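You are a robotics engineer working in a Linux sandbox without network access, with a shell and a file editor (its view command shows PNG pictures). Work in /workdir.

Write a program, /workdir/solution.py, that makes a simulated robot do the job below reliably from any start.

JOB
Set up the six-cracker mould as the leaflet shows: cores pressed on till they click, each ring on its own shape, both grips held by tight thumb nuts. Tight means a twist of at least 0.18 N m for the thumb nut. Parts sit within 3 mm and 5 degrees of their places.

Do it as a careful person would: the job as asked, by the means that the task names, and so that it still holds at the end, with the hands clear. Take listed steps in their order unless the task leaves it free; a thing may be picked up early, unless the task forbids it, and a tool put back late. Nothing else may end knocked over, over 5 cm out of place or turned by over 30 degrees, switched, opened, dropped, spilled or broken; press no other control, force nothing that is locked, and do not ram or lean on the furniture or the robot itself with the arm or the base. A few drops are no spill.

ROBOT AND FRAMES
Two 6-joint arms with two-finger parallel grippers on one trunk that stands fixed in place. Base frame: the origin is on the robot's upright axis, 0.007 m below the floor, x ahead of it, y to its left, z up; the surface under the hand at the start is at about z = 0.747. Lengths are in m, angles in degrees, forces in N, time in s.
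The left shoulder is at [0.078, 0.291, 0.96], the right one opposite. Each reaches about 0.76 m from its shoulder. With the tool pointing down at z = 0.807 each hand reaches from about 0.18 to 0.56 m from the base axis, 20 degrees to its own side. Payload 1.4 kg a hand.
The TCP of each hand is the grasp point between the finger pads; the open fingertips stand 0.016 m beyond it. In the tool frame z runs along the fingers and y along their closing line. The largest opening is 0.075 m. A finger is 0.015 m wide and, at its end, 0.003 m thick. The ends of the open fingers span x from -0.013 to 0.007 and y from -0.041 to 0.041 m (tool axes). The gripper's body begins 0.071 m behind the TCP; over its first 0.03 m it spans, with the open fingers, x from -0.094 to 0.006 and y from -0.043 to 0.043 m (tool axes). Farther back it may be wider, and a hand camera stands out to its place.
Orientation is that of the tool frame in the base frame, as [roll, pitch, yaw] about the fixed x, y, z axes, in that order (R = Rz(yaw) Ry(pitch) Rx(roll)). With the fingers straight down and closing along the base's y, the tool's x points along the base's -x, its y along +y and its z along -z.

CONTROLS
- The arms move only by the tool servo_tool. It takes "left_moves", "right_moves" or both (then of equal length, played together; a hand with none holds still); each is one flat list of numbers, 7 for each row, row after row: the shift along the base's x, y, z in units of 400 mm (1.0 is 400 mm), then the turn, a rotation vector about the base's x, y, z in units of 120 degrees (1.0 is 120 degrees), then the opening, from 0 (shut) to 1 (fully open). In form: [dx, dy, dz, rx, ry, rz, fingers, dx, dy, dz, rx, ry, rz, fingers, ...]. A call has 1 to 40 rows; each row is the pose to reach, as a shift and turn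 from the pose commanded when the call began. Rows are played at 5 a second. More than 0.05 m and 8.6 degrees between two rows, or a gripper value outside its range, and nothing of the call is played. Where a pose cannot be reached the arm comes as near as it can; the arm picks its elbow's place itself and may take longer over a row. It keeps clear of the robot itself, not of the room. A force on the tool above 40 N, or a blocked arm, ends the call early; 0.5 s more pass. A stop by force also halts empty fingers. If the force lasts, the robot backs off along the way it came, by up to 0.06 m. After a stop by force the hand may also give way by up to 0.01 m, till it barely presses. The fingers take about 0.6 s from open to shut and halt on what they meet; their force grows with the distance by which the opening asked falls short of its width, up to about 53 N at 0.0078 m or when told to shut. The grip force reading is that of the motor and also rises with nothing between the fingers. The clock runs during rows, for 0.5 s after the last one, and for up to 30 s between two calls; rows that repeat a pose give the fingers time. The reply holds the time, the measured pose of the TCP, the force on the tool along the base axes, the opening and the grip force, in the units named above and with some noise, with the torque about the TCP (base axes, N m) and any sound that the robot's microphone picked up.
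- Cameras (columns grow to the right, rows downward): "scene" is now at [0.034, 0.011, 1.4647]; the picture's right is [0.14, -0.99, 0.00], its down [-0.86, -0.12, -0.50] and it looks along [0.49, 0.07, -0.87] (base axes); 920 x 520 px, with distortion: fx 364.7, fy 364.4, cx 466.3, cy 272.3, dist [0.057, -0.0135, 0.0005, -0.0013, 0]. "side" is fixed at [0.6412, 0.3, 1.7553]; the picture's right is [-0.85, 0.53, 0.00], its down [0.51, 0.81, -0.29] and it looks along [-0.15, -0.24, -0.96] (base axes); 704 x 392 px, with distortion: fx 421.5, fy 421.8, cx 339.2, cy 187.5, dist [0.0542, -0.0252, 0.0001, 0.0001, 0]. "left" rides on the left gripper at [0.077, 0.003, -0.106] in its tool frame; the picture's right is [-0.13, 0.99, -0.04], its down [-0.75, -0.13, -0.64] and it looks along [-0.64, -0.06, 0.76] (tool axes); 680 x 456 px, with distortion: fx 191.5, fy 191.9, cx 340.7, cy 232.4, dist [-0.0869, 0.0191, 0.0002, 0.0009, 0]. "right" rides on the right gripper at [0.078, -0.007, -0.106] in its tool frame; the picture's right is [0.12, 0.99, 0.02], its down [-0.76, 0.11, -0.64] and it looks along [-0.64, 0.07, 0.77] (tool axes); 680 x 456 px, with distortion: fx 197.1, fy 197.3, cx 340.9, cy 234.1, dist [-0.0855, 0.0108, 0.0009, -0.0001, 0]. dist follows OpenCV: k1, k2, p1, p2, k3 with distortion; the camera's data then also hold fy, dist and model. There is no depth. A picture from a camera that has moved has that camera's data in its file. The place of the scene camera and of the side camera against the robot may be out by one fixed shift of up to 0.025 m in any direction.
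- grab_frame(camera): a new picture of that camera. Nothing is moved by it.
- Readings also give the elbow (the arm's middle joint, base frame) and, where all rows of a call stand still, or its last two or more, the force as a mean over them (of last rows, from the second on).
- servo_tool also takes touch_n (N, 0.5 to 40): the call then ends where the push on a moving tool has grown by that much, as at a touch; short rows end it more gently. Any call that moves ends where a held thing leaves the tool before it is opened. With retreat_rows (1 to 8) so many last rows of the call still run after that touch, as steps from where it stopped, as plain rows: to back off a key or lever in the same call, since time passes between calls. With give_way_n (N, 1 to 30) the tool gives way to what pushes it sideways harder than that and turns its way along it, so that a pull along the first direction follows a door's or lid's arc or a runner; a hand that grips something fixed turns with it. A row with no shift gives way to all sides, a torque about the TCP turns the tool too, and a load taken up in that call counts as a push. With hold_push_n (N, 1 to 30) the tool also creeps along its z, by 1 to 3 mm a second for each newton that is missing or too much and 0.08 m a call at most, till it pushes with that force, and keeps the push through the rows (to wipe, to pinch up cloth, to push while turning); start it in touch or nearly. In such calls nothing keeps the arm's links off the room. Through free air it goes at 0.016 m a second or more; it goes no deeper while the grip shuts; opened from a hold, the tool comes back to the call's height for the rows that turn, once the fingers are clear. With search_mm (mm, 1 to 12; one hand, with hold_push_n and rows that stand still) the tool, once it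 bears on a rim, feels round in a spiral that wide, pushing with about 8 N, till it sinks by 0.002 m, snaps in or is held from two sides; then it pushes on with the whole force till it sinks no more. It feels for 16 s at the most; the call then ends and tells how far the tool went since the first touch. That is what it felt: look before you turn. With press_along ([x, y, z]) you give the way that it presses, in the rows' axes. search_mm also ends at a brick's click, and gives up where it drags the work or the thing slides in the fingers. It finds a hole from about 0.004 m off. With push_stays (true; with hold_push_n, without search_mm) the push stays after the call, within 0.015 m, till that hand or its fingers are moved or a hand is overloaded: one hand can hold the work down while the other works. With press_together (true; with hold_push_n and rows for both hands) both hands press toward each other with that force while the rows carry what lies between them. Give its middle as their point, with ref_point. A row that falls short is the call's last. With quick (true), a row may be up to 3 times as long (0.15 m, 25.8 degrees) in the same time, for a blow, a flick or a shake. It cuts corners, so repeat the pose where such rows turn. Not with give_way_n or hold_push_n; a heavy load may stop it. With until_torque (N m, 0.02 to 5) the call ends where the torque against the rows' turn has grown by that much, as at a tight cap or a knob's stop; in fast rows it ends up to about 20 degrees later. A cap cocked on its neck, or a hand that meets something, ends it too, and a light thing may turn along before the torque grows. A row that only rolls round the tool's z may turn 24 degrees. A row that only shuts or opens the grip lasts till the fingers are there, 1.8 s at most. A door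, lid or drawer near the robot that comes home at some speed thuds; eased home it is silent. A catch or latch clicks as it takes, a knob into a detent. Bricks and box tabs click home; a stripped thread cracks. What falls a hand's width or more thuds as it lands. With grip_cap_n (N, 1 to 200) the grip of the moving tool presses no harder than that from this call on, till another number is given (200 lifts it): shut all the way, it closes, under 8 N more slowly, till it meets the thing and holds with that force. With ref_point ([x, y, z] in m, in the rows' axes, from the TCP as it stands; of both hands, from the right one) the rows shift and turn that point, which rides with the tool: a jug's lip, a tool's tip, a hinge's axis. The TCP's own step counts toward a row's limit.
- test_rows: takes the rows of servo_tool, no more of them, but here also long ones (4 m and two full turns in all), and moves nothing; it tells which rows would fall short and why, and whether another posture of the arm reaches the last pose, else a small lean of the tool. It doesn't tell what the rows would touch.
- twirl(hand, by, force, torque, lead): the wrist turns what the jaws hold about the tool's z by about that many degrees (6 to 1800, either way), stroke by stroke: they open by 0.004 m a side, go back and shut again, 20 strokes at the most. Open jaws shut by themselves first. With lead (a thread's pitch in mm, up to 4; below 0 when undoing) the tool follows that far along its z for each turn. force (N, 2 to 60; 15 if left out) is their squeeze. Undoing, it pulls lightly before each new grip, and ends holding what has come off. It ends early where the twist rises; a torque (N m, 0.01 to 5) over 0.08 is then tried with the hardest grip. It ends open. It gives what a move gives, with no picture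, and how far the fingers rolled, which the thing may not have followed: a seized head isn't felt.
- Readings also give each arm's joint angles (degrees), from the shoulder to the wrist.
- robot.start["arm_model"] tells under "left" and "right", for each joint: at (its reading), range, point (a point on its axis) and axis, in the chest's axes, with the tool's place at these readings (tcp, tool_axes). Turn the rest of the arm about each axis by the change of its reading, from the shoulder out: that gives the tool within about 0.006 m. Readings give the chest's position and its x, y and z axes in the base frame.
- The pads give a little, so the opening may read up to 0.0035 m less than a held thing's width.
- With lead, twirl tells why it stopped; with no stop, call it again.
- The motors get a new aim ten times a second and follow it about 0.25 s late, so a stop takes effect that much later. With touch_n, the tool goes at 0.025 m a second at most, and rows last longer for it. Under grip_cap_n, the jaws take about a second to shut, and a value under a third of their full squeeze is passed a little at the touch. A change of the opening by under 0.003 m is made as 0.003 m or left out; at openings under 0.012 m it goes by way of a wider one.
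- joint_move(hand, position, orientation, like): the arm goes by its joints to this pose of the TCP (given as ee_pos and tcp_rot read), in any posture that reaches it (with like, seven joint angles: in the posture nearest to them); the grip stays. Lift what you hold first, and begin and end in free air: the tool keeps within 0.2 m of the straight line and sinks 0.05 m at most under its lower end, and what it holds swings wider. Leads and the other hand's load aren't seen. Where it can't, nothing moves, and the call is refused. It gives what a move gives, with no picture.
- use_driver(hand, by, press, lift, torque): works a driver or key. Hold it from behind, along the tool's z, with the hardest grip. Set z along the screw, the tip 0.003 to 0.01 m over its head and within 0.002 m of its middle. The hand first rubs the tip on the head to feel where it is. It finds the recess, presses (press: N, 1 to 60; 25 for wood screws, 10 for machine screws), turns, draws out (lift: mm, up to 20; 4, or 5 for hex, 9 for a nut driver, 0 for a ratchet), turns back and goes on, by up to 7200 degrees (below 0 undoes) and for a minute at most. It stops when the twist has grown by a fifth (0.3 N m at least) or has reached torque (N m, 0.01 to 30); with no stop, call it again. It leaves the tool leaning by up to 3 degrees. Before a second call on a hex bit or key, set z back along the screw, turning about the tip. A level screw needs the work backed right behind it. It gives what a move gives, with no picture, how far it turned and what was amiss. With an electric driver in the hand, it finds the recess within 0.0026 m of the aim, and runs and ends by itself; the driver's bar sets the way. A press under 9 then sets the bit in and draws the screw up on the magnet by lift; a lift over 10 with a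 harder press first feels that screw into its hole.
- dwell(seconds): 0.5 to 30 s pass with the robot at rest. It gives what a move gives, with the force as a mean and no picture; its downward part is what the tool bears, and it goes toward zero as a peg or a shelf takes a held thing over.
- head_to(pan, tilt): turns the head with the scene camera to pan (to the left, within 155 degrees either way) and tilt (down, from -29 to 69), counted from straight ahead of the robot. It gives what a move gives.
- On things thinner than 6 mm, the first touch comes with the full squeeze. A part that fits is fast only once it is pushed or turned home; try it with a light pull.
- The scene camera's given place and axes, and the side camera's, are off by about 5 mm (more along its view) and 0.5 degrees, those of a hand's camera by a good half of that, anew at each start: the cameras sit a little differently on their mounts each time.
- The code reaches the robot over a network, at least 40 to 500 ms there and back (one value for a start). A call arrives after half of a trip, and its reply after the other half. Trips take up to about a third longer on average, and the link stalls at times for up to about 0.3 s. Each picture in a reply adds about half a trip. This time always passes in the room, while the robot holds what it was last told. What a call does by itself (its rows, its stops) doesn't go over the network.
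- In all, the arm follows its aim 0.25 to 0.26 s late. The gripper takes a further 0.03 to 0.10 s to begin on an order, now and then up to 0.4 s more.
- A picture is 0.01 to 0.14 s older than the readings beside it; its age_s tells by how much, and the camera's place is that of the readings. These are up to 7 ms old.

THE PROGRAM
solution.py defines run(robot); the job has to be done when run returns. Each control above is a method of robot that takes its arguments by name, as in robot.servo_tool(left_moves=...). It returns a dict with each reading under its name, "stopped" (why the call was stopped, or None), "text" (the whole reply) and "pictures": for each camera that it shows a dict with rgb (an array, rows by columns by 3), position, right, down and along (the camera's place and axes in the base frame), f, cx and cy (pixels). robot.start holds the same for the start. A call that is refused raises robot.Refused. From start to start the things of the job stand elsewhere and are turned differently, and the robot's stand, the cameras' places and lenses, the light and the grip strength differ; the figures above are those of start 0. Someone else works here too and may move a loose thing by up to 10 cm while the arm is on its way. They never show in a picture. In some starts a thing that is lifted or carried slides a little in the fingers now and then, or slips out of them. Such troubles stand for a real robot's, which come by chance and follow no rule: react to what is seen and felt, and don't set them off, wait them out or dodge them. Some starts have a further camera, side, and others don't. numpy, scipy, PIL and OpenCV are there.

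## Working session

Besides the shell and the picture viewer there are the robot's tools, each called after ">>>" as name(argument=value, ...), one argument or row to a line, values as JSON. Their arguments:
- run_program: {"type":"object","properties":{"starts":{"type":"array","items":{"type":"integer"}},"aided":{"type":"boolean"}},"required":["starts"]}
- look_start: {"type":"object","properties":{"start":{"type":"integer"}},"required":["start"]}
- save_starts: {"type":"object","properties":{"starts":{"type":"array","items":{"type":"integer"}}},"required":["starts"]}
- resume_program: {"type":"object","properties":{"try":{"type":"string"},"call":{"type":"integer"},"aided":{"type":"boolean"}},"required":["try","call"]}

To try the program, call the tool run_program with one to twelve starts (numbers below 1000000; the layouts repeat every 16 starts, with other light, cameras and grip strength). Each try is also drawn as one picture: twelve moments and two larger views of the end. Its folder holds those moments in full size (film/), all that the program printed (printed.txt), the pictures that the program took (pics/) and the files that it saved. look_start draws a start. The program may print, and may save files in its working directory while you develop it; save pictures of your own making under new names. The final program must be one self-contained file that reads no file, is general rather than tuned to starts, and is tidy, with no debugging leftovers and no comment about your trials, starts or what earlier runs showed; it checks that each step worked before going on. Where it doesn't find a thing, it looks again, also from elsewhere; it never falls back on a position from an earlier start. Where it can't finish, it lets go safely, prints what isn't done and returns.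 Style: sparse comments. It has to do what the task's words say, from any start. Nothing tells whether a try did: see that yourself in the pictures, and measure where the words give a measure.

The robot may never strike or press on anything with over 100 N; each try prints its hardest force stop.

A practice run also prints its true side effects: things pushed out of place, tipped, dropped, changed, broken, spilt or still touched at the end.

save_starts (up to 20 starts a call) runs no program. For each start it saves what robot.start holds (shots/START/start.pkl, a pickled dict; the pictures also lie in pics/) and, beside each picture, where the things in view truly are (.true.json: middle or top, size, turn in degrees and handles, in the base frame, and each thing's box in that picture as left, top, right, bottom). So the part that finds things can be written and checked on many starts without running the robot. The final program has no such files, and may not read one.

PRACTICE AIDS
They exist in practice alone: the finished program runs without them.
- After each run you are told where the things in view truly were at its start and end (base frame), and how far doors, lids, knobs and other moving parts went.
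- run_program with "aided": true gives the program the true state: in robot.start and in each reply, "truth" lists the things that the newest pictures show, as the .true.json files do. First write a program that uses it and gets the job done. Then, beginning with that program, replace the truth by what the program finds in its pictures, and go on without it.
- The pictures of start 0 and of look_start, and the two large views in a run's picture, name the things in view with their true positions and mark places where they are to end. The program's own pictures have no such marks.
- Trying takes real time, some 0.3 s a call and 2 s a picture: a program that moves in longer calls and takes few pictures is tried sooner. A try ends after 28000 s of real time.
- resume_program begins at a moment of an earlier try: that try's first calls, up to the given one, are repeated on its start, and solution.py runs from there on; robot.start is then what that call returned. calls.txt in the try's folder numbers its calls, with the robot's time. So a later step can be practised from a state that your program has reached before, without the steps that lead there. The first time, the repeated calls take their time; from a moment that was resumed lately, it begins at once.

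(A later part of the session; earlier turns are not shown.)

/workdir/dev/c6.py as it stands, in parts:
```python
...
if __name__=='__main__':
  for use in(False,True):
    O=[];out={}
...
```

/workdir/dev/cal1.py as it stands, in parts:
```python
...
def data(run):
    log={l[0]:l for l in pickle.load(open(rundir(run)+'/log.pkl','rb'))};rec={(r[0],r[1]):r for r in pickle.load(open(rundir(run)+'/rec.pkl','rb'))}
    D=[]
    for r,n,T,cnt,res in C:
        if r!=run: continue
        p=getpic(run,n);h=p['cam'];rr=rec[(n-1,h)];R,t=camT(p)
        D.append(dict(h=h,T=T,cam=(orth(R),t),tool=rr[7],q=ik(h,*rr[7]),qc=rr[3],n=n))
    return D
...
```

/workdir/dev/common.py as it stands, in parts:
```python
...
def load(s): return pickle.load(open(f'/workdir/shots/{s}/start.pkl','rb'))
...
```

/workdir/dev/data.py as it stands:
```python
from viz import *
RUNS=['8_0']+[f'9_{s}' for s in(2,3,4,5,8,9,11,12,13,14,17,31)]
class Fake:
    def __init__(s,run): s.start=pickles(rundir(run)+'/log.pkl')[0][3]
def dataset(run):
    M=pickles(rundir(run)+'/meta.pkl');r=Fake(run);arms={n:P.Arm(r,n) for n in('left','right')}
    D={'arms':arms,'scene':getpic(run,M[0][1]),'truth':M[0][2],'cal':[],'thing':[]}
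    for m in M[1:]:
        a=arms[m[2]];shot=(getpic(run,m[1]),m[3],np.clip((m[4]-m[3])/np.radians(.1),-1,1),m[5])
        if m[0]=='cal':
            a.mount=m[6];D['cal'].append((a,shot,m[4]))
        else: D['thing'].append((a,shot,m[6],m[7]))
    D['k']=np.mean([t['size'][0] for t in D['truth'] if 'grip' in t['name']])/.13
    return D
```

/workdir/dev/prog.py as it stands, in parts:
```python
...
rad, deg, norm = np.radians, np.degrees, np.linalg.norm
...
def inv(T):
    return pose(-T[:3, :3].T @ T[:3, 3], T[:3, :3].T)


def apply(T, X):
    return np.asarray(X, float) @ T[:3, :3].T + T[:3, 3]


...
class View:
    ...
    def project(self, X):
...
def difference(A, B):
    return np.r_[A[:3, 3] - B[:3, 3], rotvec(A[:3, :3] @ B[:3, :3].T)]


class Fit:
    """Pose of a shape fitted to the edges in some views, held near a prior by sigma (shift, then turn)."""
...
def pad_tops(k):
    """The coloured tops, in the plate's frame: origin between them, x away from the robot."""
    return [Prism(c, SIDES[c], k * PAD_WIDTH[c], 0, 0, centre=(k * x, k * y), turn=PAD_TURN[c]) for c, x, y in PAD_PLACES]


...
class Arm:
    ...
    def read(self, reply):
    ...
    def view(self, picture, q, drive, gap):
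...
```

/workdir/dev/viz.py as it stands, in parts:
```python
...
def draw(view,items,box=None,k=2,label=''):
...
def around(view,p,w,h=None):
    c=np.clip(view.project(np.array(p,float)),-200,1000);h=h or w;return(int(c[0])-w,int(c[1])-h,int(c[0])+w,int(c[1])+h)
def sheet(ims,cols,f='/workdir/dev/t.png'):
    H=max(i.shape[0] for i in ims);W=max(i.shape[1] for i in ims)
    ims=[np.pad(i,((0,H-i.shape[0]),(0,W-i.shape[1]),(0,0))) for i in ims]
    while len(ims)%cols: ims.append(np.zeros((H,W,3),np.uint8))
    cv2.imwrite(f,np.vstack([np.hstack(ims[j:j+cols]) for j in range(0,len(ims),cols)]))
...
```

>>> run_program(
  starts=[0,1,2,4,21,6,7,8,10,12,13,15],
  aided=true,
)

```text
start 0: the program ran to its end; ended at 168 s after 123 calls; force stops 0; side effects: none; picture: runs/011_start0/film.png
truly, at the start (base frame, m): round ring middle [0.702, 0.274, 0.761], turned -53.0 degrees; six-sided ring middle [0.529, 0.263, 0.765], turned -44.0 degrees; square ring middle [0.452, 0.314, 0.765], turned -28.0 degrees; round ring middle [0.447, -0.223, 0.765], turned -37.0 degrees; six-sided ring middle [0.354, -0.178, 0.765], turned 37.0 degrees; square ring middle [0.57, -0.22, 0.765], turned -106.0 degrees; wooden grip middle [0.429, 0.158, 0.765], turned 63.0 degrees; wooden grip middle [0.37, -0.025, 0.765], turned 86.0 degrees; mould core middle [0.393, 0.211, 0.764], turned 46.0 degrees; mould core middle [0.292, 0.14, 0.755], turned -129.0 degrees; mould core middle [0.332, 0.107, 0.768], turned 144.0 degrees; mould core middle [0.322, 0.064, 0.764], turned 60.0 degrees; mould core middle [0.316, -0.01, 0.764], turned 74.0 degrees; mould core middle [0.319, -0.083, 0.764], turned -97.0 degrees; thumb nut middle [0.322, 0.266, 0.754],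 turned -180.0 degrees; thumb nut middle [0.277, -0.143, 0.763], turned 152.0 degrees
truly, at the end (base frame, m): round ring middle [0.702, 0.274, 0.761], turned -53.0 degrees; six-sided ring middle [0.529, 0.263, 0.765], turned -44.0 degrees; square ring middle [0.452, 0.314, 0.765], turned -28.0 degrees; round ring middle [0.447, -0.223, 0.765], turned -37.0 degrees; six-sided ring middle [0.354, -0.178, 0.765], turned 37.0 degrees; square ring middle [0.57, -0.22, 0.765], turned -106.0 degrees; wooden grip middle [0.429, 0.158, 0.765], turned 63.0 degrees; wooden grip middle [0.37, -0.025, 0.765], turned 86.0 degrees; mould core middle [0.394, 0.212, 0.764], turned 53.0 degrees; mould core middle [0.292, 0.14, 0.755], turned -129.0 degrees; mould core middle [0.332, 0.107, 0.768], turned 144.0 degrees; mould core middle [0.323, 0.065, 0.764], turned 51.0 degrees; mould core middle [0.317, -0.008, 0.764], turned 61.0 degrees; mould core middle [0.319, -0.085, 0.764], turned -82.0 degrees; thumb nut middle [0.322, 0.266, 0.754], turned -180.0 degrees; thumb nut middle [0.277, -0.143, 0.763], turned 152.0 degrees

start 1: the program ran to its end; ended at 151 s after 113 calls; force stops 0; side effects: none; picture: runs/011_start1/film.png
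truly, at the start (base frame, m): round ring middle [0.526, 0.242, 0.753], turned 144.0 degrees; six-sided ring middle [0.602, 0.247, 0.753], turned 103.0 degrees; square ring middle [0.754, -0.163, 0.753], turned -113.0 degrees; round ring middle [0.638, -0.179, 0.753], turned 85.0 degrees; six-sided ring middle [0.547, -0.166, 0.753], turned 167.0 degrees; square ring middle [0.727, 0.33, 0.753], turned -179.0 degrees; wooden grip middle [0.519, 0.128, 0.753], turned 96.0 degrees; wooden grip middle [0.513, -0.037, 0.753], turned -83.0 degrees; mould core middle [0.395, 0.223, 0.752], turned 2.0 degrees; mould core middle [0.412, 0.114, 0.752], turned -27.0 degrees; mould core middle [0.433, 0.028, 0.756], turned -123.0 degrees; mould core middle [0.436, -0.013, 0.752], turned 5.0 degrees; mould core middle [0.45, -0.063, 0.752], turned 12.0 degrees; mould core middle [0.478, -0.143, 0.752], turned -82.0 degrees; thumb nut middle [0.427, 0.263, 0.75], turned -147.0 degrees; thumb nut middle [0.519, -0.226, 0.75], turned -138.0 degrees
truly, at the end (base frame, m): round ring middle [0.526, 0.242, 0.753], turned 144.0 degrees; six-sided ring middle [0.602, 0.247, 0.753], turned 103.0 degrees; square ring middle [0.754, -0.163, 0.753], turned -113.0 degrees; round ring middle [0.638, -0.179, 0.753], turned 85.0 degrees; six-sided ring middle [0.547, -0.166, 0.753], turned 167.0 degrees; square ring middle [0.727, 0.33, 0.753], turned -179.0 degrees; wooden grip middle [0.519, 0.128, 0.753], turned 96.0 degrees; wooden grip middle [0.513, -0.037, 0.753], turned -83.0 degrees; mould core middle [0.397, 0.223, 0.752], turned -4.0 degrees; mould core middle [0.413, 0.113, 0.752], turned -33.0 degrees; mould core middle [0.472, 0.062, 0.756], turned -124.0 degrees; mould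 core middle [0.437, -0.012, 0.752], turned 10.0 degrees; mould core middle [0.451, -0.063, 0.752], turned 22.0 degrees; mould core middle [0.479, -0.144, 0.752], turned -59.0 degrees; thumb nut middle [0.427, 0.263, 0.75], turned -147.0 degrees; thumb nut middle [0.519, -0.226, 0.75], turned -138.0 degrees

start 2: the program ran to its end; ended at 122 s after 88 calls; force stops 0; side effects: none; picture: runs/011_start2/film.png
truly, at the start (base frame, m): round ring middle [0.391, 0.653, 0.756], turned 146.0 degrees; six-sided ring middle [0.308, 0.602, 0.756], turned 85.0 degrees; square ring middle [0.206, 0.571, 0.756], turned 160.0 degrees; round ring middle [0.611, 0.198, 0.756], turned -159.0 degrees; six-sided ring middle [0.503, 0.168, 0.756], turned -169.0 degrees; square ring middle [0.69, 0.289, 0.756], turned -59.0 degrees; wooden grip middle [0.324, 0.396, 0.756], turned 127.0 degrees; wooden grip middle [0.412, 0.259, 0.756], turned 133.0 degrees; mould core middle [0.204, 0.385, 0.755], turned -61.0 degrees; mould core middle [0.247, 0.347, 0.755], turned 6.0 degrees; mould core middle [0.306, 0.316, 0.755], turned 67.0 degrees; mould core middle [0.312, 0.291, 0.759], turned -175.0 degrees; mould core middle [0.338, 0.25, 0.755], turned 17.0 degrees; mould core middle [0.369, 0.208, 0.755], turned 121.0 degrees; thumb nut middle [0.167, 0.471, 0.753], turned 28.0 degrees; thumb nut middle [0.463, 0.092, 0.753], turned -82.0 degrees
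truly, at the end (base frame, m): round ring middle [0.391, 0.653, 0.756], turned 146.0 degrees; six-sided ring middle [0.308, 0.602, 0.756], turned 85.0 degrees; square ring middle [0.206, 0.571, 0.756], turned 160.0 degrees; round ring middle [0.611, 0.198, 0.756], turned -159.0 degrees; six-sided ring middle [0.503, 0.168, 0.756], turned -169.0 degrees; square ring middle [0.69, 0.289, 0.756], turned -59.0 degrees; wooden grip middle [0.324, 0.396, 0.756], turned 127.0 degrees; wooden grip middle [0.412, 0.259, 0.756], turned 133.0 degrees; mould core middle [0.204, 0.385, 0.755], turned -61.0 degrees; mould core middle [0.247, 0.347, 0.755], turned 6.0 degrees; mould core middle [0.306, 0.316, 0.755], turned 67.0 degrees; mould core middle [0.312, 0.291, 0.759], turned -175.0 degrees; mould core middle [0.338, 0.25, 0.755], turned 17.0 degrees; mould core middle [0.369, 0.208, 0.755], turned 121.0 degrees; thumb nut middle [0.167, 0.471, 0.753], turned 28.0 degrees; thumb nut middle [0.463, 0.092, 0.753], turned -82.0 degrees

start 4: the program ran to its end; ended at 162 s after 125 calls; force stops 0; side effects: none; picture: runs/011_start4/film.png
truly, at the start (base frame, m): round ring middle [0.467, 0.299, 0.767], turned -84.0 degrees; six-sided ring middle [0.548, 0.28, 0.767], turned -96.0 degrees; square ring middle [0.615, 0.246, 0.767], turned 77.0 degrees; round ring middle [0.439, -0.221, 0.764], turned -111.0 degrees; six-sided ring middle [0.381, -0.139, 0.767], turned -138.0 degrees; square ring middle [0.589, -0.201, 0.765], turned -151.0 degrees; wooden grip middle [0.405, 0.166, 0.767], turned 43.0 degrees; wooden grip middle [0.387, -0.026, 0.767], turned -105.0 degrees; mould core middle [0.347, 0.277, 0.765], turned -12.0 degrees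; mould core middle [0.291, 0.192, 0.756], turned 122.0 degrees; mould core middle [0.347, 0.109, 0.765], turned 48.0 degrees; mould core middle [0.341, 0.06, 0.765], turned 150.0 degrees; mould core middle [0.331, 0.036, 0.77], turned -178.0 degrees; mould core middle [0.323, -0.055, 0.765], turned 61.0 degrees; thumb nut middle [0.39, 0.327, 0.764], turned -62.0 degrees; thumb nut middle [0.283, -0.089, 0.764], turned -142.0 degrees
truly, at the end (base frame, m): round ring middle [0.467, 0.299, 0.767], turned -84.0 degrees; six-sided ring middle [0.548, 0.28, 0.767], turned -96.0 degrees; square ring middle [0.615, 0.246, 0.767], turned 77.0 degrees; round ring middle [0.439, -0.221, 0.764], turned -111.0 degrees; six-sided ring middle [0.381, -0.139, 0.767], turned -138.0 degrees; square ring middle [0.589, -0.201, 0.765], turned -151.0 degrees; wooden grip middle [0.405, 0.166, 0.767], turned 43.0 degrees; wooden grip middle [0.387, -0.026, 0.767], turned -105.0 degrees; mould core middle [0.347, 0.277, 0.765], turned -12.0 degrees; mould core middle [0.291, 0.192, 0.756], turned 122.0 degrees; mould core middle [0.347, 0.109, 0.765], turned 48.0 degrees; mould core middle [0.341, 0.06, 0.765], turned 150.0 degrees; mould core middle [0.331, 0.036, 0.77], turned -178.0 degrees; mould core middle [0.323, -0.055, 0.765], turned 61.0 degrees; thumb nut middle [0.39, 0.327, 0.764], turned -62.0 degrees; thumb nut middle [0.283, -0.089, 0.764], turned -142.0 degrees

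start 21: the program ran to its end; ended at 164 s after 109 calls; force stops 0; side effects: none; picture: runs/011_start21/film.png
truly, at the start (base frame, m): round ring middle [0.749, 0.284, 0.761], turned 88.0 degrees; six-sided ring middle [0.627, 0.28, 0.761], turned 144.0 degrees; square ring middle [0.534, 0.273, 0.761], turned 117.0 degrees; round ring middle [0.654, -0.209, 0.761], turned 178.0 degrees; six-sided ring middle [0.559, -0.214, 0.761], turned 175.0 degrees; square ring middle [0.758, -0.208, 0.761], turned 137.0 degrees; wooden grip middle [0.537, 0.156, 0.761], turned -121.0 degrees; wooden grip middle [0.537, -0.034, 0.761], turned 89.0 degrees; mould core middle [0.461, 0.25, 0.76], turned 13.0 degrees; mould core middle [0.447, 0.185, 0.76], turned -25.0 degrees; mould core middle [0.452, 0.1, 0.764], turned 116.0 degrees; mould core middle [0.447, 0.033, 0.764], turned -163.0 degrees; mould core middle [0.458, -0.01, 0.76], turned -20.0 degrees; mould core middle [0.478, -0.064, 0.76], turned -78.0 degrees; thumb nut middle [0.435, 0.29, 0.759], turned 170.0 degrees; thumb nut middle [0.493, -0.108, 0.759], turned -33.0 degrees
truly, at the end (base frame, m): round ring middle [0.749, 0.284, 0.761], turned 88.0 degrees; six-sided ring middle [0.627, 0.28, 0.761], turned 144.0 degrees; square ring middle [0.534, 0.273, 0.761], turned 117.0 degrees; round ring middle [0.654, -0.209, 0.761], turned 178.0 degrees; six-sided ring middle [0.559, -0.214, 0.761], turned 175.0 degrees; square ring middle [0.758, -0.208, 0.761], turned 137.0 degrees; wooden grip middle [0.537, 0.156, 0.761], turned -121.0 degrees; wooden grip middle [0.537, -0.034, 0.761], turned 89.0 degrees; mould core middle [0.461, 0.252, 0.761], turned 79.0 degrees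; mould core middle [0.449, 0.185, 0.761], turned -11.0 degrees; mould core middle [0.452, 0.1, 0.764], turned 116.0 degrees; mould core middle [0.503, 0.04, 0.764], turned -167.0 degrees; mould core middle [0.46, -0.01, 0.761], turned -3.0 degrees; mould core middle [0.48, -0.066, 0.761], turned -53.0 degrees; thumb nut middle [0.435, 0.29, 0.759], turned 170.0 degrees; thumb nut middle [0.493, -0.108, 0.759], turned -33.0 degrees

start 6: the program ran to its end; ended at 152 s after 109 calls; force stops 0; side effects: none; picture: runs/011_start6/film.png
truly, at the start (base frame, m): round ring middle [0.696, 0.31, 0.76], turned -23.0 degrees; six-sided ring middle [0.636, -0.218, 0.76], turned -76.0 degrees; square ring middle [0.463, 0.271, 0.76], turned -60.0 degrees; round ring middle [0.583, 0.294, 0.76], turned -171.0 degrees; six-sided ring middle [0.513, -0.242, 0.76], turned -154.0 degrees; square ring middle [0.721, -0.154, 0.76], turned -98.0 degrees; wooden grip middle [0.488, 0.125, 0.76], turned -113.0 degrees; wooden grip middle [0.502, -0.054, 0.76], turned 114.0 degrees; mould core middle [0.381, 0.198, 0.759], turned 108.0 degrees; mould core middle [0.385, 0.132, 0.759], turned 9.0 degrees; mould core middle [0.413, 0.08, 0.763], turned -142.0 degrees; mould core middle [0.428, -0.01, 0.763], turned 91.0 degrees; mould core middle [0.447, -0.06, 0.763], turned -136.0 degrees; mould core middle [0.446, -0.114, 0.763], turned 116.0 degrees; thumb nut middle [0.378, 0.283, 0.758], turned 103.0 degrees; thumb nut middle [0.442, -0.204, 0.758], turned 163.0 degrees
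truly, at the end (base frame, m): round ring middle [0.696, 0.31, 0.76], turned -23.0 degrees; six-sided ring middle [0.636, -0.218, 0.76], turned -76.0 degrees; square ring middle [0.463, 0.271, 0.76], turned -60.0 degrees; round ring middle [0.583, 0.294, 0.76], turned -171.0 degrees; six-sided ring middle [0.513, -0.242, 0.76], turned -154.0 degrees; square ring middle [0.721, -0.154, 0.76], turned -98.0 degrees; wooden grip middle [0.488, 0.125, 0.76], turned -113.0 degrees; wooden grip middle [0.502, -0.054, 0.76], turned 114.0 degrees; mould core middle [0.381, 0.198, 0.759], turned 108.0 degrees; mould core middle [0.385, 0.132, 0.759], turned 9.0 degrees; mould core middle [0.413, 0.08, 0.763], turned -142.0 degrees; mould core middle [0.428, -0.01, 0.763], turned 91.0 degrees; mould core middle [0.447, -0.06, 0.763], turned -136.0 degrees; mould core middle [0.446, -0.114, 0.763], turned 116.0 degrees; thumb nut middle [0.378, 0.283, 0.758], turned 103.0 degrees; thumb nut middle [0.442, -0.204, 0.758], turned 163.0 degrees

start 7: the program ran to its end; ended at 132 s after 109 calls; force stops 0; side effects: none; picture: runs/011_start7/film.png
truly, at the start (base frame, m): round ring middle [0.685, 0.312, 0.755], turned -25.0 degrees; six-sided ring middle [0.583, 0.301, 0.755], turned 72.0 degrees; square ring middle [0.588, -0.198, 0.755], turned -132.0 degrees; round ring middle [0.451, 0.269, 0.755], turned -106.0 degrees; six-sided ring middle [0.492, -0.261, 0.755], turned -145.0 degrees; square ring middle [0.746, -0.21, 0.755], turned 14.0 degrees; wooden grip middle [0.459, 0.099, 0.755], turned 102.0 degrees; wooden grip middle [0.489, -0.046, 0.755], turned 79.0 degrees; mould core middle [0.366, 0.205, 0.754], turned -39.0 degrees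; mould core middle [0.425, 0.112, 0.754], turned 34.0 degrees; mould core middle [0.404, 0.038, 0.758], turned -7.0 degrees; mould core middle [0.424, -0.02, 0.758], turned 28.0 degrees; mould core middle [0.421, -0.077, 0.758], turned -166.0 degrees; mould core middle [0.421, -0.11, 0.758], turned -89.0 degrees; thumb nut middle [0.37, 0.286, 0.752], turned 60.0 degrees; thumb nut middle [0.436, -0.198, 0.752], turned 114.0 degrees
truly, at the end (base frame, m): round ring middle [0.685, 0.312, 0.755], turned -25.0 degrees; six-sided ring middle [0.583, 0.301, 0.755], turned 72.0 degrees; square ring middle [0.588, -0.198, 0.755], turned -132.0 degrees; round ring middle [0.451, 0.269, 0.755], turned -106.0 degrees; six-sided ring middle [0.492, -0.261, 0.755], turned -145.0 degrees; square ring middle [0.746, -0.21, 0.755], turned 14.0 degrees; wooden grip middle [0.459, 0.099, 0.755], turned 102.0 degrees; wooden grip middle [0.489, -0.046, 0.755], turned 79.0 degrees; mould core middle [0.366, 0.205, 0.754], turned -39.0 degrees; mould core middle [0.425, 0.112, 0.754], turned 34.0 degrees; mould core middle [0.404, 0.038, 0.758], turned -7.0 degrees; mould core middle [0.424, -0.02, 0.758], turned 28.0 degrees; mould core middle [0.421, -0.077, 0.758], turned -166.0 degrees; mould core middle [0.421, -0.11, 0.758], turned -89.0 degrees; thumb nut middle [0.37, 0.286, 0.752], turned 60.0 degrees; thumb nut middle [0.436, -0.198, 0.752], turned 114.0 degrees

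start 8: the program ran to its end; ended at 151 s after 109 calls; force stops 0; side effects: none; picture: runs/011_start8/film.png
truly, at the start (base frame, m): round ring middle [0.728, 0.065, 0.763], turned -46.0 degrees; six-sided ring middle [0.63, -0.36, 0.763], turned -85.0 degrees; square ring middle [0.581, 0.121, 0.763], turned 152.0 degrees; round ring middle [0.508, -0.363, 0.763], turned 65.0 degrees; six-sided ring middle [0.653, 0.072, 0.763], turned 95.0 degrees; square ring middle [0.694, -0.394, 0.763], turned 58.0 degrees; wooden grip middle [0.515, -0.062, 0.763], turned 98.0 degrees; wooden grip middle [0.514, -0.244, 0.763], turned 91.0 degrees; mould core middle [0.421, -0.003, 0.753], turned -99.0 degrees; mould core middle [0.405, -0.082, 0.753], turned 113.0 degrees; mould core middle [0.435, -0.131, 0.762], turned 28.0 degrees; mould core middle [0.478, -0.139, 0.766], turned 131.0 degrees; mould core middle [0.481, -0.26, 0.762], turned 22.0 degrees; mould core middle [0.45, -0.307, 0.762], turned 28.0 degrees; thumb nut middle [0.427, 0.056, 0.754], turned -147.0 degrees; thumb nut middle [0.44, -0.378, 0.761], turned -8.0 degrees
truly, at the end (base frame, m): round ring middle [0.728, 0.065, 0.763], turned -46.0 degrees; six-sided ring middle [0.63, -0.36, 0.763], turned -85.0 degrees; square ring middle [0.581, 0.121, 0.763], turned 152.0 degrees; round ring middle [0.508, -0.363, 0.763], turned 65.0 degrees; six-sided ring middle [0.653, 0.072, 0.763], turned 95.0 degrees; square ring middle [0.694, -0.394, 0.763], turned 58.0 degrees; wooden grip middle [0.515, -0.062, 0.763], turned 98.0 degrees; wooden grip middle [0.514, -0.244, 0.763], turned 91.0 degrees; mould core middle [0.421, -0.003, 0.753], turned -99.0 degrees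; mould core middle [0.405, -0.082, 0.753], turned 113.0 degrees; mould core middle [0.435, -0.131, 0.762], turned 28.0 degrees; mould core middle [0.478, -0.139, 0.766], turned 131.0 degrees; mould core middle [0.481, -0.26, 0.762], turned 22.0 degrees; mould core middle [0.45, -0.307, 0.762], turned 28.0 degrees; thumb nut middle [0.427, 0.056, 0.754], turned -147.0 degrees; thumb nut middle [0.44, -0.378, 0.761], turned -8.0 degrees

start 10: the program ran to its end; ended at 157 s after 113 calls; force stops 0; side effects: none; picture: runs/011_start10/film.png
truly, at the start (base frame, m): round ring middle [0.771, 0.159, 0.762], turned -91.0 degrees; six-sided ring middle [0.624, 0.132, 0.762], turned 30.0 degrees; square ring middle [0.555, 0.154, 0.762], turned -88.0 degrees; round ring middle [0.601, -0.365, 0.762], turned -42.0 degrees; six-sided ring middle [0.48, -0.336, 0.762], turned 117.0 degrees; square ring middle [0.708, -0.341, 0.762], turned 100.0 degrees; wooden grip middle [0.51, 0.021, 0.762], turned -124.0 degrees; wooden grip middle [0.502, -0.17, 0.762], turned -129.0 degrees; mould core middle [0.437, 0.067, 0.761], turned 62.0 degrees; mould core middle [0.455, -0.003, 0.761], turned -17.0 degrees; mould core middle [0.435, -0.054, 0.761], turned -40.0 degrees; mould core middle [0.449, -0.097, 0.765], turned 160.0 degrees; mould core middle [0.458, -0.123, 0.761], turned -14.0 degrees; mould core middle [0.433, -0.182, 0.761], turned 26.0 degrees; thumb nut middle [0.435, 0.22, 0.76], turned 18.0 degrees; thumb nut middle [0.413, -0.242, 0.76], turned -17.0 degrees
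truly, at the end (base frame, m): round ring middle [0.771, 0.159, 0.762], turned -91.0 degrees; six-sided ring middle [0.624, 0.132, 0.762], turned 30.0 degrees; square ring middle [0.555, 0.154, 0.762], turned -88.0 degrees; round ring middle [0.601, -0.365, 0.762], turned -42.0 degrees; six-sided ring middle [0.48, -0.336, 0.762], turned 117.0 degrees; square ring middle [0.708, -0.341, 0.762], turned 100.0 degrees; wooden grip middle [0.51, 0.021, 0.762], turned -124.0 degrees; wooden grip middle [0.502, -0.17, 0.762], turned -129.0 degrees; mould core middle [0.437, 0.067, 0.761], turned 62.0 degrees; mould core middle [0.455, -0.003, 0.761], turned -17.0 degrees; mould core middle [0.435, -0.054, 0.761], turned -40.0 degrees; mould core middle [0.449, -0.097, 0.765], turned 160.0 degrees; mould core middle [0.458, -0.123, 0.761], turned -14.0 degrees; mould core middle [0.433, -0.182, 0.761], turned 26.0 degrees; thumb nut middle [0.435, 0.22, 0.76], turned 18.0 degrees; thumb nut middle [0.413, -0.242, 0.76], turned -17.0 degrees

start 12: the program ran to its end; ended at 135 s after 111 calls; force stops 0; side effects: none; picture: runs/011_start12/film.png
truly, at the start (base frame, m): round ring middle [0.708, 0.083, 0.756], turned -98.0 degrees; six-sided ring middle [0.572, -0.369, 0.756], turned -144.0 degrees; square ring middle [0.569, 0.152, 0.756], turned 148.0 degrees; round ring middle [0.675, -0.392, 0.756], turned 128.0 degrees; six-sided ring middle [0.43, -0.356, 0.756], turned 10.0 degrees; square ring middle [0.614, 0.12, 0.756], turned -31.0 degrees; wooden grip middle [0.519, -0.021, 0.756], turned -83.0 degrees; wooden grip middle [0.469, -0.183, 0.756], turned 67.0 degrees; mould core middle [0.377, 0.045, 0.746], turned 152.0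 degrees; mould core middle [0.379, -0.014, 0.746], turned 3.0 degrees; mould core middle [0.424, -0.066, 0.759], turned -28.0 degrees; mould core middle [0.417, -0.138, 0.759], turned -104.0 degrees; mould core middle [0.402, -0.166, 0.759], turned -141.0 degrees; mould core middle [0.396, -0.221, 0.755], turned 52.0 degrees; thumb nut middle [0.431, 0.139, 0.753], turned -105.0 degrees; thumb nut middle [0.39, -0.321, 0.753], turned 75.0 degrees
truly, at the end (base frame, m): round ring middle [0.708, 0.083, 0.756], turned -98.0 degrees; six-sided ring middle [0.572, -0.369, 0.756], turned -144.0 degrees; square ring middle [0.569, 0.152, 0.756], turned 148.0 degrees; round ring middle [0.675, -0.392, 0.756], turned 128.0 degrees; six-sided ring middle [0.43, -0.356, 0.756], turned 10.0 degrees; square ring middle [0.614, 0.12, 0.756], turned -31.0 degrees; wooden grip middle [0.519, -0.021, 0.756], turned -83.0 degrees; wooden grip middle [0.469, -0.183, 0.756], turned 67.0 degrees; mould core middle [0.377, 0.045, 0.746], turned 152.0 degrees; mould core middle [0.379, -0.014, 0.746], turned 3.0 degrees; mould core middle [0.424, -0.066, 0.759], turned -28.0 degrees; mould core middle [0.417, -0.138, 0.759], turned -104.0 degrees; mould core middle [0.402, -0.166, 0.759], turned -141.0 degrees; mould core middle [0.396, -0.221, 0.755], turned 52.0 degrees; thumb nut middle [0.431, 0.139, 0.753], turned -105.0 degrees; thumb nut middle [0.39, -0.321, 0.753], turned 75.0 degrees

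start 13: the program ran to its end; ended at 190 s after 111 calls; force stops 0; side effects: none; picture: runs/011_start13/film.png
truly, at the start (base frame, m): round ring middle [0.697, -0.03, 0.762], turned -116.0 degrees; six-sided ring middle [0.565, -0.003, 0.765], turned -139.0 degrees; square ring middle [0.509, -0.493, 0.765], turned 164.0 degrees; round ring middle [0.45, -0.021, 0.765], turned 164.0 degrees; six-sided ring middle [0.407, -0.451, 0.765], turned 161.0 degrees; square ring middle [0.613, -0.535, 0.765], turned -32.0 degrees; wooden grip middle [0.438, -0.173, 0.765], turned -88.0 degrees; wooden grip middle [0.415, -0.333, 0.765], turned 86.0 degrees; mould core middle [0.372, -0.127, 0.764], turned -30.0 degrees; mould core middle [0.3, -0.17, 0.755], turned 177.0 degrees; mould core middle [0.352, -0.249, 0.769], turned -17.0 degrees; mould core middle [0.36, -0.292, 0.764], turned -12.0 degrees; mould core middle [0.328, -0.315, 0.769], turned -10.0 degrees; mould core middle [0.325, -0.427, 0.764], turned -46.0 degrees; thumb nut middle [0.374, -0.044, 0.763], turned 67.0 degrees; thumb nut middle [0.34, -0.454, 0.763], turned -7.0 degrees
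truly, at the end (base frame, m): round ring middle [0.697, -0.03, 0.762], turned -116.0 degrees; six-sided ring middle [0.565, -0.003, 0.765], turned -139.0 degrees; square ring middle [0.509, -0.493, 0.765], turned 164.0 degrees; round ring middle [0.45, -0.021, 0.765], turned 164.0 degrees; six-sided ring middle [0.407, -0.451, 0.765], turned 161.0 degrees; square ring middle [0.613, -0.535, 0.765], turned -32.0 degrees; wooden grip middle [0.438, -0.173, 0.765], turned -88.0 degrees; wooden grip middle [0.415, -0.333, 0.765], turned 86.0 degrees; mould core middle [0.372, -0.127, 0.764], turned -30.0 degrees; mould core middle [0.3, -0.17, 0.755], turned 177.0 degrees; mould core middle [0.352, -0.249, 0.769], turned -17.0 degrees; mould core middle [0.36, -0.292, 0.764], turned -12.0 degrees; mould core middle [0.328, -0.315, 0.769], turned -10.0 degrees; mould core middle [0.366, -0.39, 0.764], turned -47.0 degrees; thumb nut middle [0.374, -0.044, 0.763], turned 67.0 degrees; thumb nut middle [0.34, -0.454, 0.763], turned -7.0 degrees

start 15: the program ran to its end; ended at 188 s after 111 calls; force stops 0; side effects: none; picture: runs/011_start15/film.png
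truly, at the start (base frame, m): round ring middle [0.635, 0.226, 0.767], turned -86.0 degrees; six-sided ring middle [0.768, 0.289, 0.767], turned 142.0 degrees; square ring middle [0.522, 0.235, 0.767], turned 96.0 degrees; round ring middle [0.664, -0.234, 0.767], turned 177.0 degrees; six-sided ring middle [0.562, -0.26, 0.767], turned 77.0 degrees; square ring middle [0.762, -0.219, 0.767], turned -95.0 degrees; wooden grip middle [0.55, 0.08, 0.767], turned -71.0 degrees; wooden grip middle [0.534, -0.113, 0.767], turned 129.0 degrees; mould core middle [0.425, 0.169, 0.766], turned -15.0 degrees; mould core middle [0.431, 0.122, 0.766], turned -177.0 degrees; mould core middle [0.461, 0.061, 0.766], turned 12.0 degrees; mould core middle [0.467, -0.023, 0.766], turned 52.0 degrees; mould core middle [0.455, -0.076, 0.766], turned -162.0 degrees; mould core middle [0.47, -0.115, 0.766], turned -97.0 degrees; thumb nut middle [0.442, 0.251, 0.764], turned 112.0 degrees; thumb nut middle [0.451, -0.251, 0.764], turned -161.0 degrees
truly, at the end (base frame, m): round ring middle [0.635, 0.226, 0.767], turned -86.0 degrees; six-sided ring middle [0.768, 0.289, 0.767], turned 142.0 degrees; square ring middle [0.522, 0.235, 0.767], turned 96.0 degrees; round ring middle [0.664, -0.234, 0.767], turned 177.0 degrees; six-sided ring middle [0.562, -0.26, 0.767], turned 77.0 degrees; square ring middle [0.762, -0.219, 0.767], turned -95.0 degrees; wooden grip middle [0.55, 0.08, 0.767], turned -71.0 degrees; wooden grip middle [0.534, -0.113, 0.767], turned 129.0 degrees; mould core middle [0.426, 0.169, 0.766], turned 11.0 degrees; mould core middle [0.487, 0.126, 0.766], turned 90.0 degrees; mould core middle [0.461, 0.062, 0.766], turned 72.0 degrees; mould core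 middle [0.469, -0.022, 0.766], turned 21.0 degrees; mould core middle [0.456, -0.078, 0.766], turned -83.0 degrees; mould core middle [0.471, -0.116, 0.766], turned -53.0 degrees; thumb nut middle [0.442, 0.251, 0.764], turned 112.0 degrees; thumb nut middle [0.451, -0.251, 0.764], turned -161.0 degrees
```

```bash
cd /workdir
python3 - <<'E'
s=open('dev/data.py').read()
s=s.replace("RUNS=['8_0']+[f'9_{s}' for s in(2,3,4,5,8,9,11,12,13,14,17,31)]","RUNS=[f'11_{s}' for s in(0,1,2,4,21,6,7,8,10,12,13,15)]")
s=s.replace("'thing':[]}","'thing':[],'plate':[]}").replace("else: D['thing']","else: D[m[0]]")
s+='''def calibrated(run):
    D=dataset(run);D['T'],D['kk'],e=pickle.load(open('/workdir/dev/c6.pkl','rb'))[run]
    for n,a in D['arms'].items(): a.errors=e[n]
    return D
'''
open('dev/data.py','w').write(s)
s=open('dev/c6.py').read().replace("for use in(False,True)","for use in(True,)");open('dev/c6.py','w').write(s)
E
python3 dev/c6.py
cat > dev/s1.py <<'E'
from data import *
ims=[]
for run in('11_4','11_0'):
    D=calibrated(run)
    for a,shot,p,_ in D['plate'][:6]:
        v=a.view(*shot);s=v.focal[0]/360
        if a.name=='left': ims.append(draw(v,[],around(v,p,int(165*s),int(125*s)),2/s))
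sheet(ims[:9],3)
E
python3 dev/s1.py
```

```text
11_0 24 k 0.9648 true 0.9615 h/k 24.6 chi 0.75 2.6 2.5
11_1 21 k 0.9721 true 0.9692 h/k 21.8 chi 0.79 2.7 2.3
11_2 12 k 1.0555 true 1.0538 h/k 24.3 chi 0.8 2.6 1.3
11_4 23 k 0.9900 true 0.9846 h/k 26.8 chi 0.95 3.6 2.5
11_21 23 k 1.0047 true 1.0077 h/k 24.7 chi 0.73 2.1 2.3
11_6 24 k 0.9662 true 0.9692 h/k 25.9 chi 0.7 2.0 2.6
11_7 21 k 1.0167 true 1.0154 h/k 27.3 chi 1.12 4.7 2.1
11_8 21 k 0.9714 true 0.9692 h/k 20.9 chi 0.67 1.8 2.0
11_10 21 k 0.9712 true 0.9615 h/k 25.5 chi 0.71 2.5 2.0
11_12 22 k 0.9491 true 0.9462 h/k 23.6 chi 0.66 2.0 2.1
11_13 22 k 1.0435 true 1.0385 h/k 26.3 chi 0.81 2.5 2.0
11_15 23 k 1.0064 true 1.0077 h/k 23.0 chi 13.18 86.4 1.9
off [-0.19  0.12 -0.17  0.95  0.12 -1.21] [1.22 0.37 0.43 2.36 1.95 2.08]
mount [-0.49  0.28 -0.46 -0.02 -0.23 -0.06] [2.6  1.44 2.83 0.15 0.19 0.1 ]
lash [ 0.08 -0.    0.    0.    0.03  0.01] [0.05 0.01 0.01 0.01 0.04 0.03]
flex [ 0.    0.01  0.01  0.21 -0.01  0.  ] [0.   0.01 0.01 0.09 0.02 0.  ]
tip [ 3.85  0.02 14.8 ] [0.2  0.06 0.32]
```

View /workdir/dev/t.png

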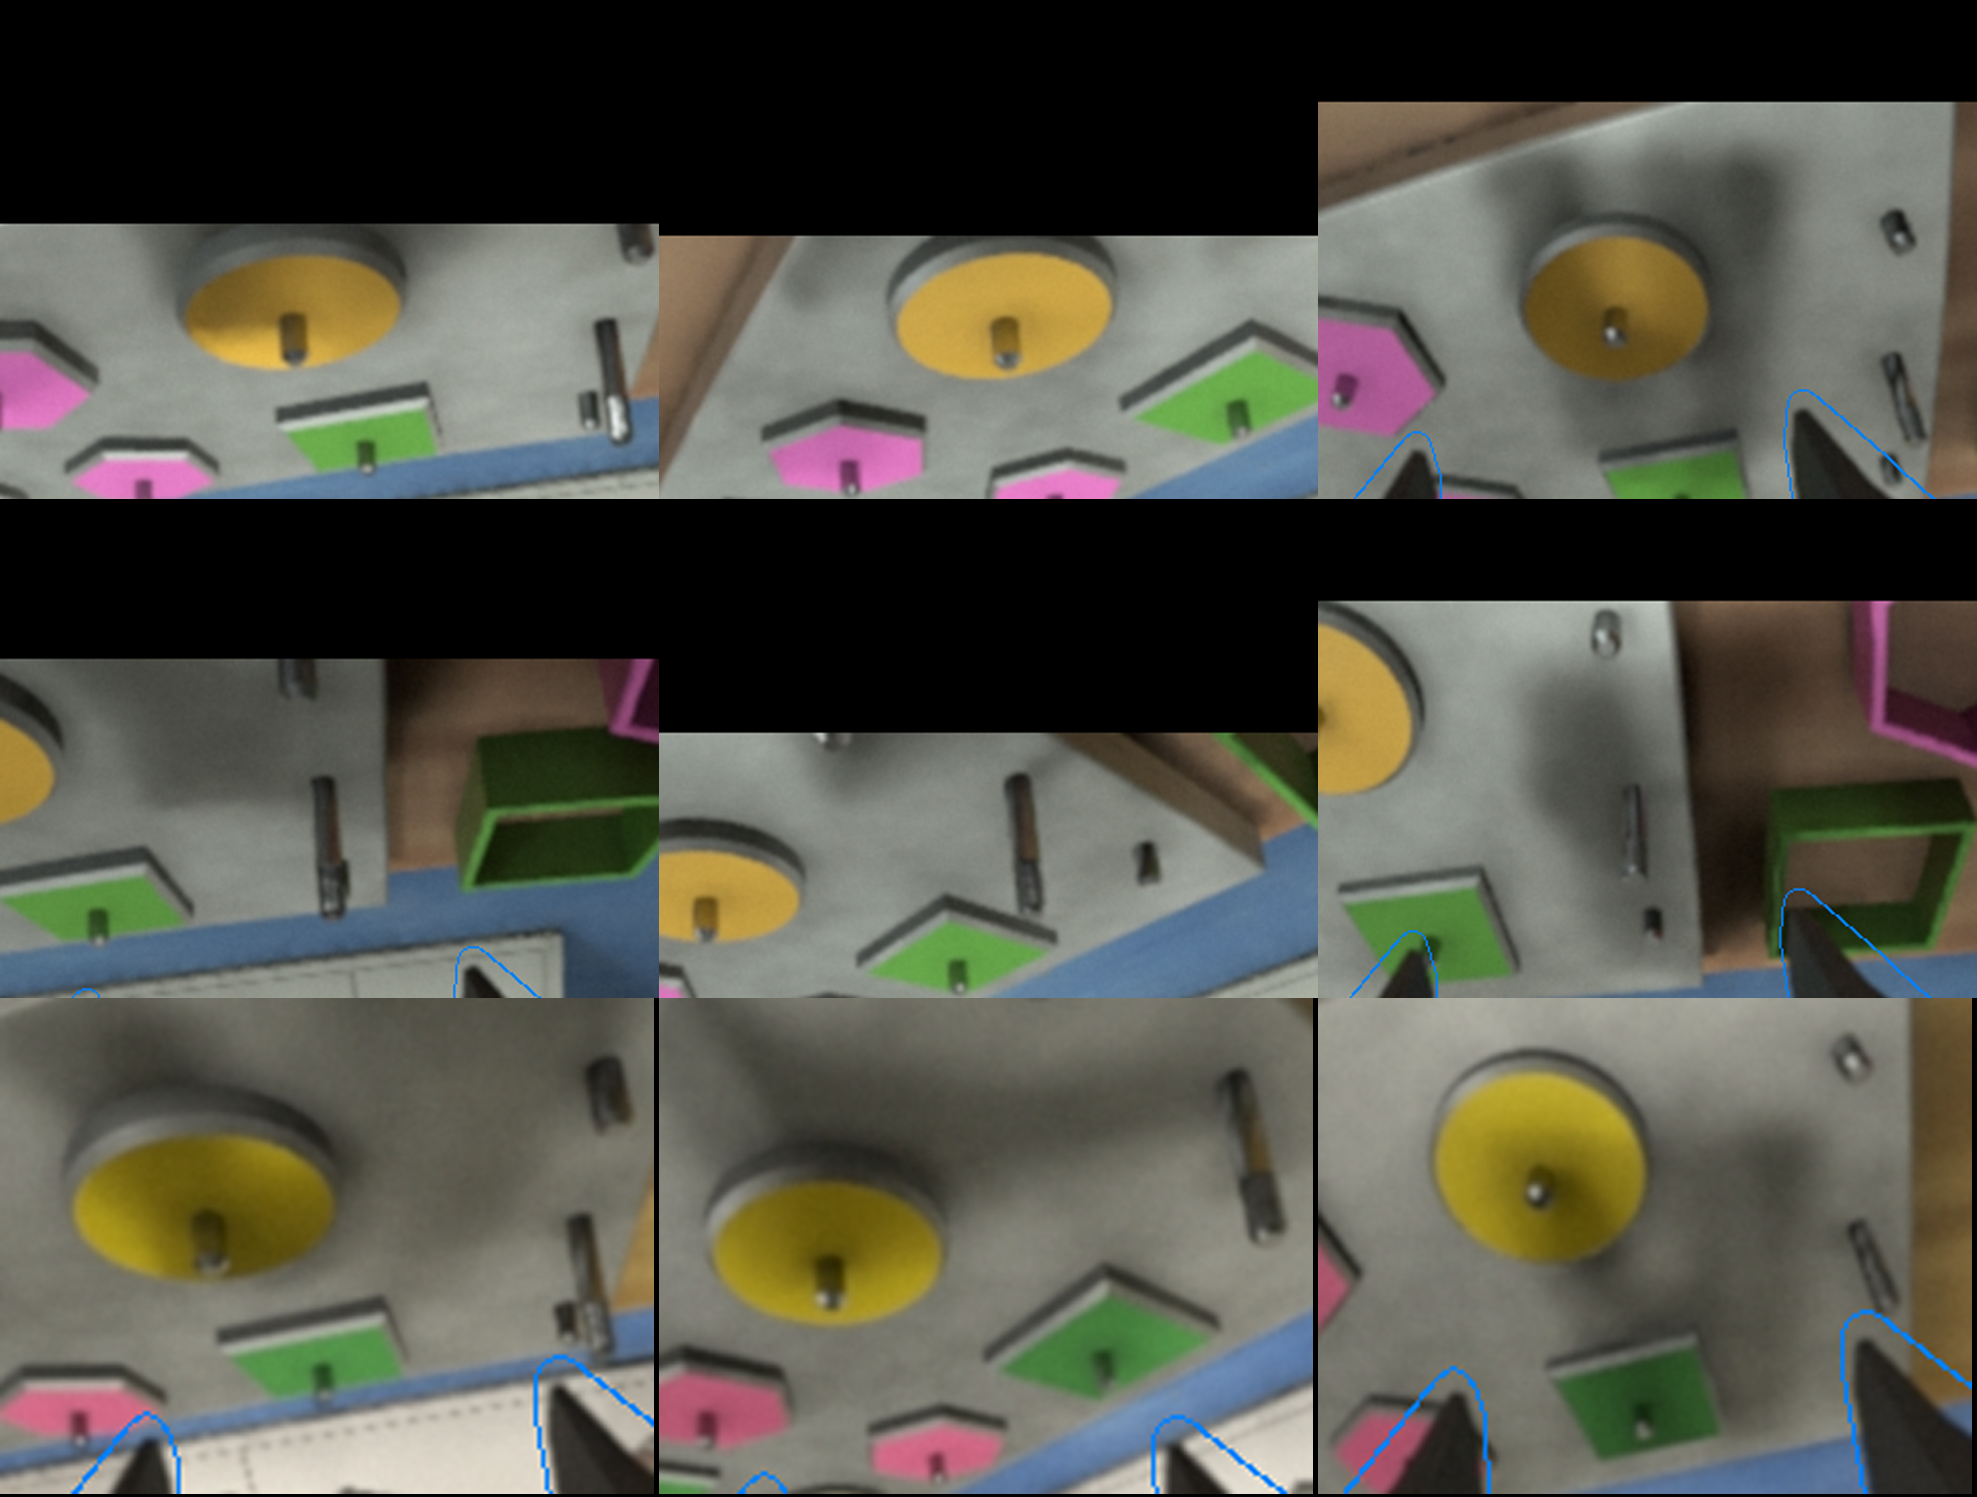

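```bash
cd /workdir && cat >> dev/viz.py <<'E'
def plane(view,T,k,o,u,v,ur,vr,res=0.1,grid=5):
    """o,ur,vr in nominal mm in frame T"""
    us=np.arange(ur[0],ur[1],res);vs=np.arange(vr[1],vr[0],-res)
    X=(np.array(o)+us[None,:,None]*np.array(u)+vs[:,None,None]*np.array(v))*k/1000
    uv=view.project(P.apply(T,X)).astype(np.float32)
    im=cv2.remap(view.rgb[...,::-1].copy(),uv[...,0],uv[...,1],cv2.INTER_CUBIC);im=np.clip(im*200/np.percentile(im,95),0,255).astype(np.uint8)
    for a in range(int(np.ceil(ur[0]/grid))*grid,int(ur[1]),grid):
        for b in range(int(np.ceil(vr[0]/grid))*grid,int(vr[1]),grid):
            c=(int(round((a-ur[0])/res)),int(round((vr[1]-b)/res)));cv2.circle(im,c,2 if a%(2*grid)==0 and b%(2*grid)==0 else 1,(0,0,255),-1)
            if a%(2*grid)==0: cv2.putText(im,str(a),(c[0]-8,10),0,.35,(255,255,0))
            if b%(2*grid)==0: cv2.putText(im,str(b),(0,c[1]+4),0,.35,(255,255,0))
    return im
E
cat > dev/s2.py <<'E'
from data import *
ims=[]
D=calibrated('11_4');k=D['kk']
V=[]
for a,shot,p,_ in D['plate'][:6]:
    v=a.view(*shot);f=P.Fit([v],P.pad_tops(k),D['T'],[.002]*3+[.003]*3);V.append((v,f.T));print(P.difference(f.T,D['T'])*1e3,f.count)
def elev(i,o,ur=(-12,12),vr=(-12,33)):
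    v,T=V[i];e=P.apply(P.inv(T),v.eye)*1000/k-o;u=np.cross([0,0,1],e);u/=np.linalg.norm(u);print(u)
    return plane(v,T,k,o,u,[0,0,1],ur,vr,.08)
ims=[elev(0,[-40,78,0]),elev(1,[-40,78,0]),elev(0,[0,138,0]),elev(3,[0,138,0]),elev(4,[0,138,0]),elev(5,[0,138,0])]
sheet(ims,6);a=cv2.imread('dev/t.png')
b=[plane(*V[i],k,[0,0,-6],[1,0,0],[0,1,0],(-95,95),(40,170),.3) for i in(2,5,4)]
b=np.hstack(b);W=max(a.shape[1],b.shape[1])
cv2.imwrite('dev/t.png',np.vstack([np.pad(x,((0,0),(0,W-x.shape[1]),(0,0))) for x in(a,b)]))
E
python3 dev/s2.py
```

```text
[-0.2928 -0.2065 -1.8649  1.273   0.8299  3.8045] 283
[-0.2051  0.6398 -1.0974 -1.3371  1.1186  2.2939] 286
[-0.1908 -0.7709 -0.9738  1.209  -0.2557 -0.733 ] 295
[ 0.784   1.8841 -1.6192  3.4669 -0.0809  7.0327] 217
[-0.1383  0.7998 -1.6879 -0.7193  1.311   2.7004] 269
[-0.3671 -0.0164 -1.9032  2.5234  0.8139 -1.2883] 268
[-0.2529 -0.9675  0.    ]
[-0.7667 -0.642   0.    ]
[ 0.1339 -0.991   0.    ]
[-0.1037 -0.9946  0.    ]
[-0.688  -0.7257  0.    ]
[-0.1782 -0.984   0.    ]
```

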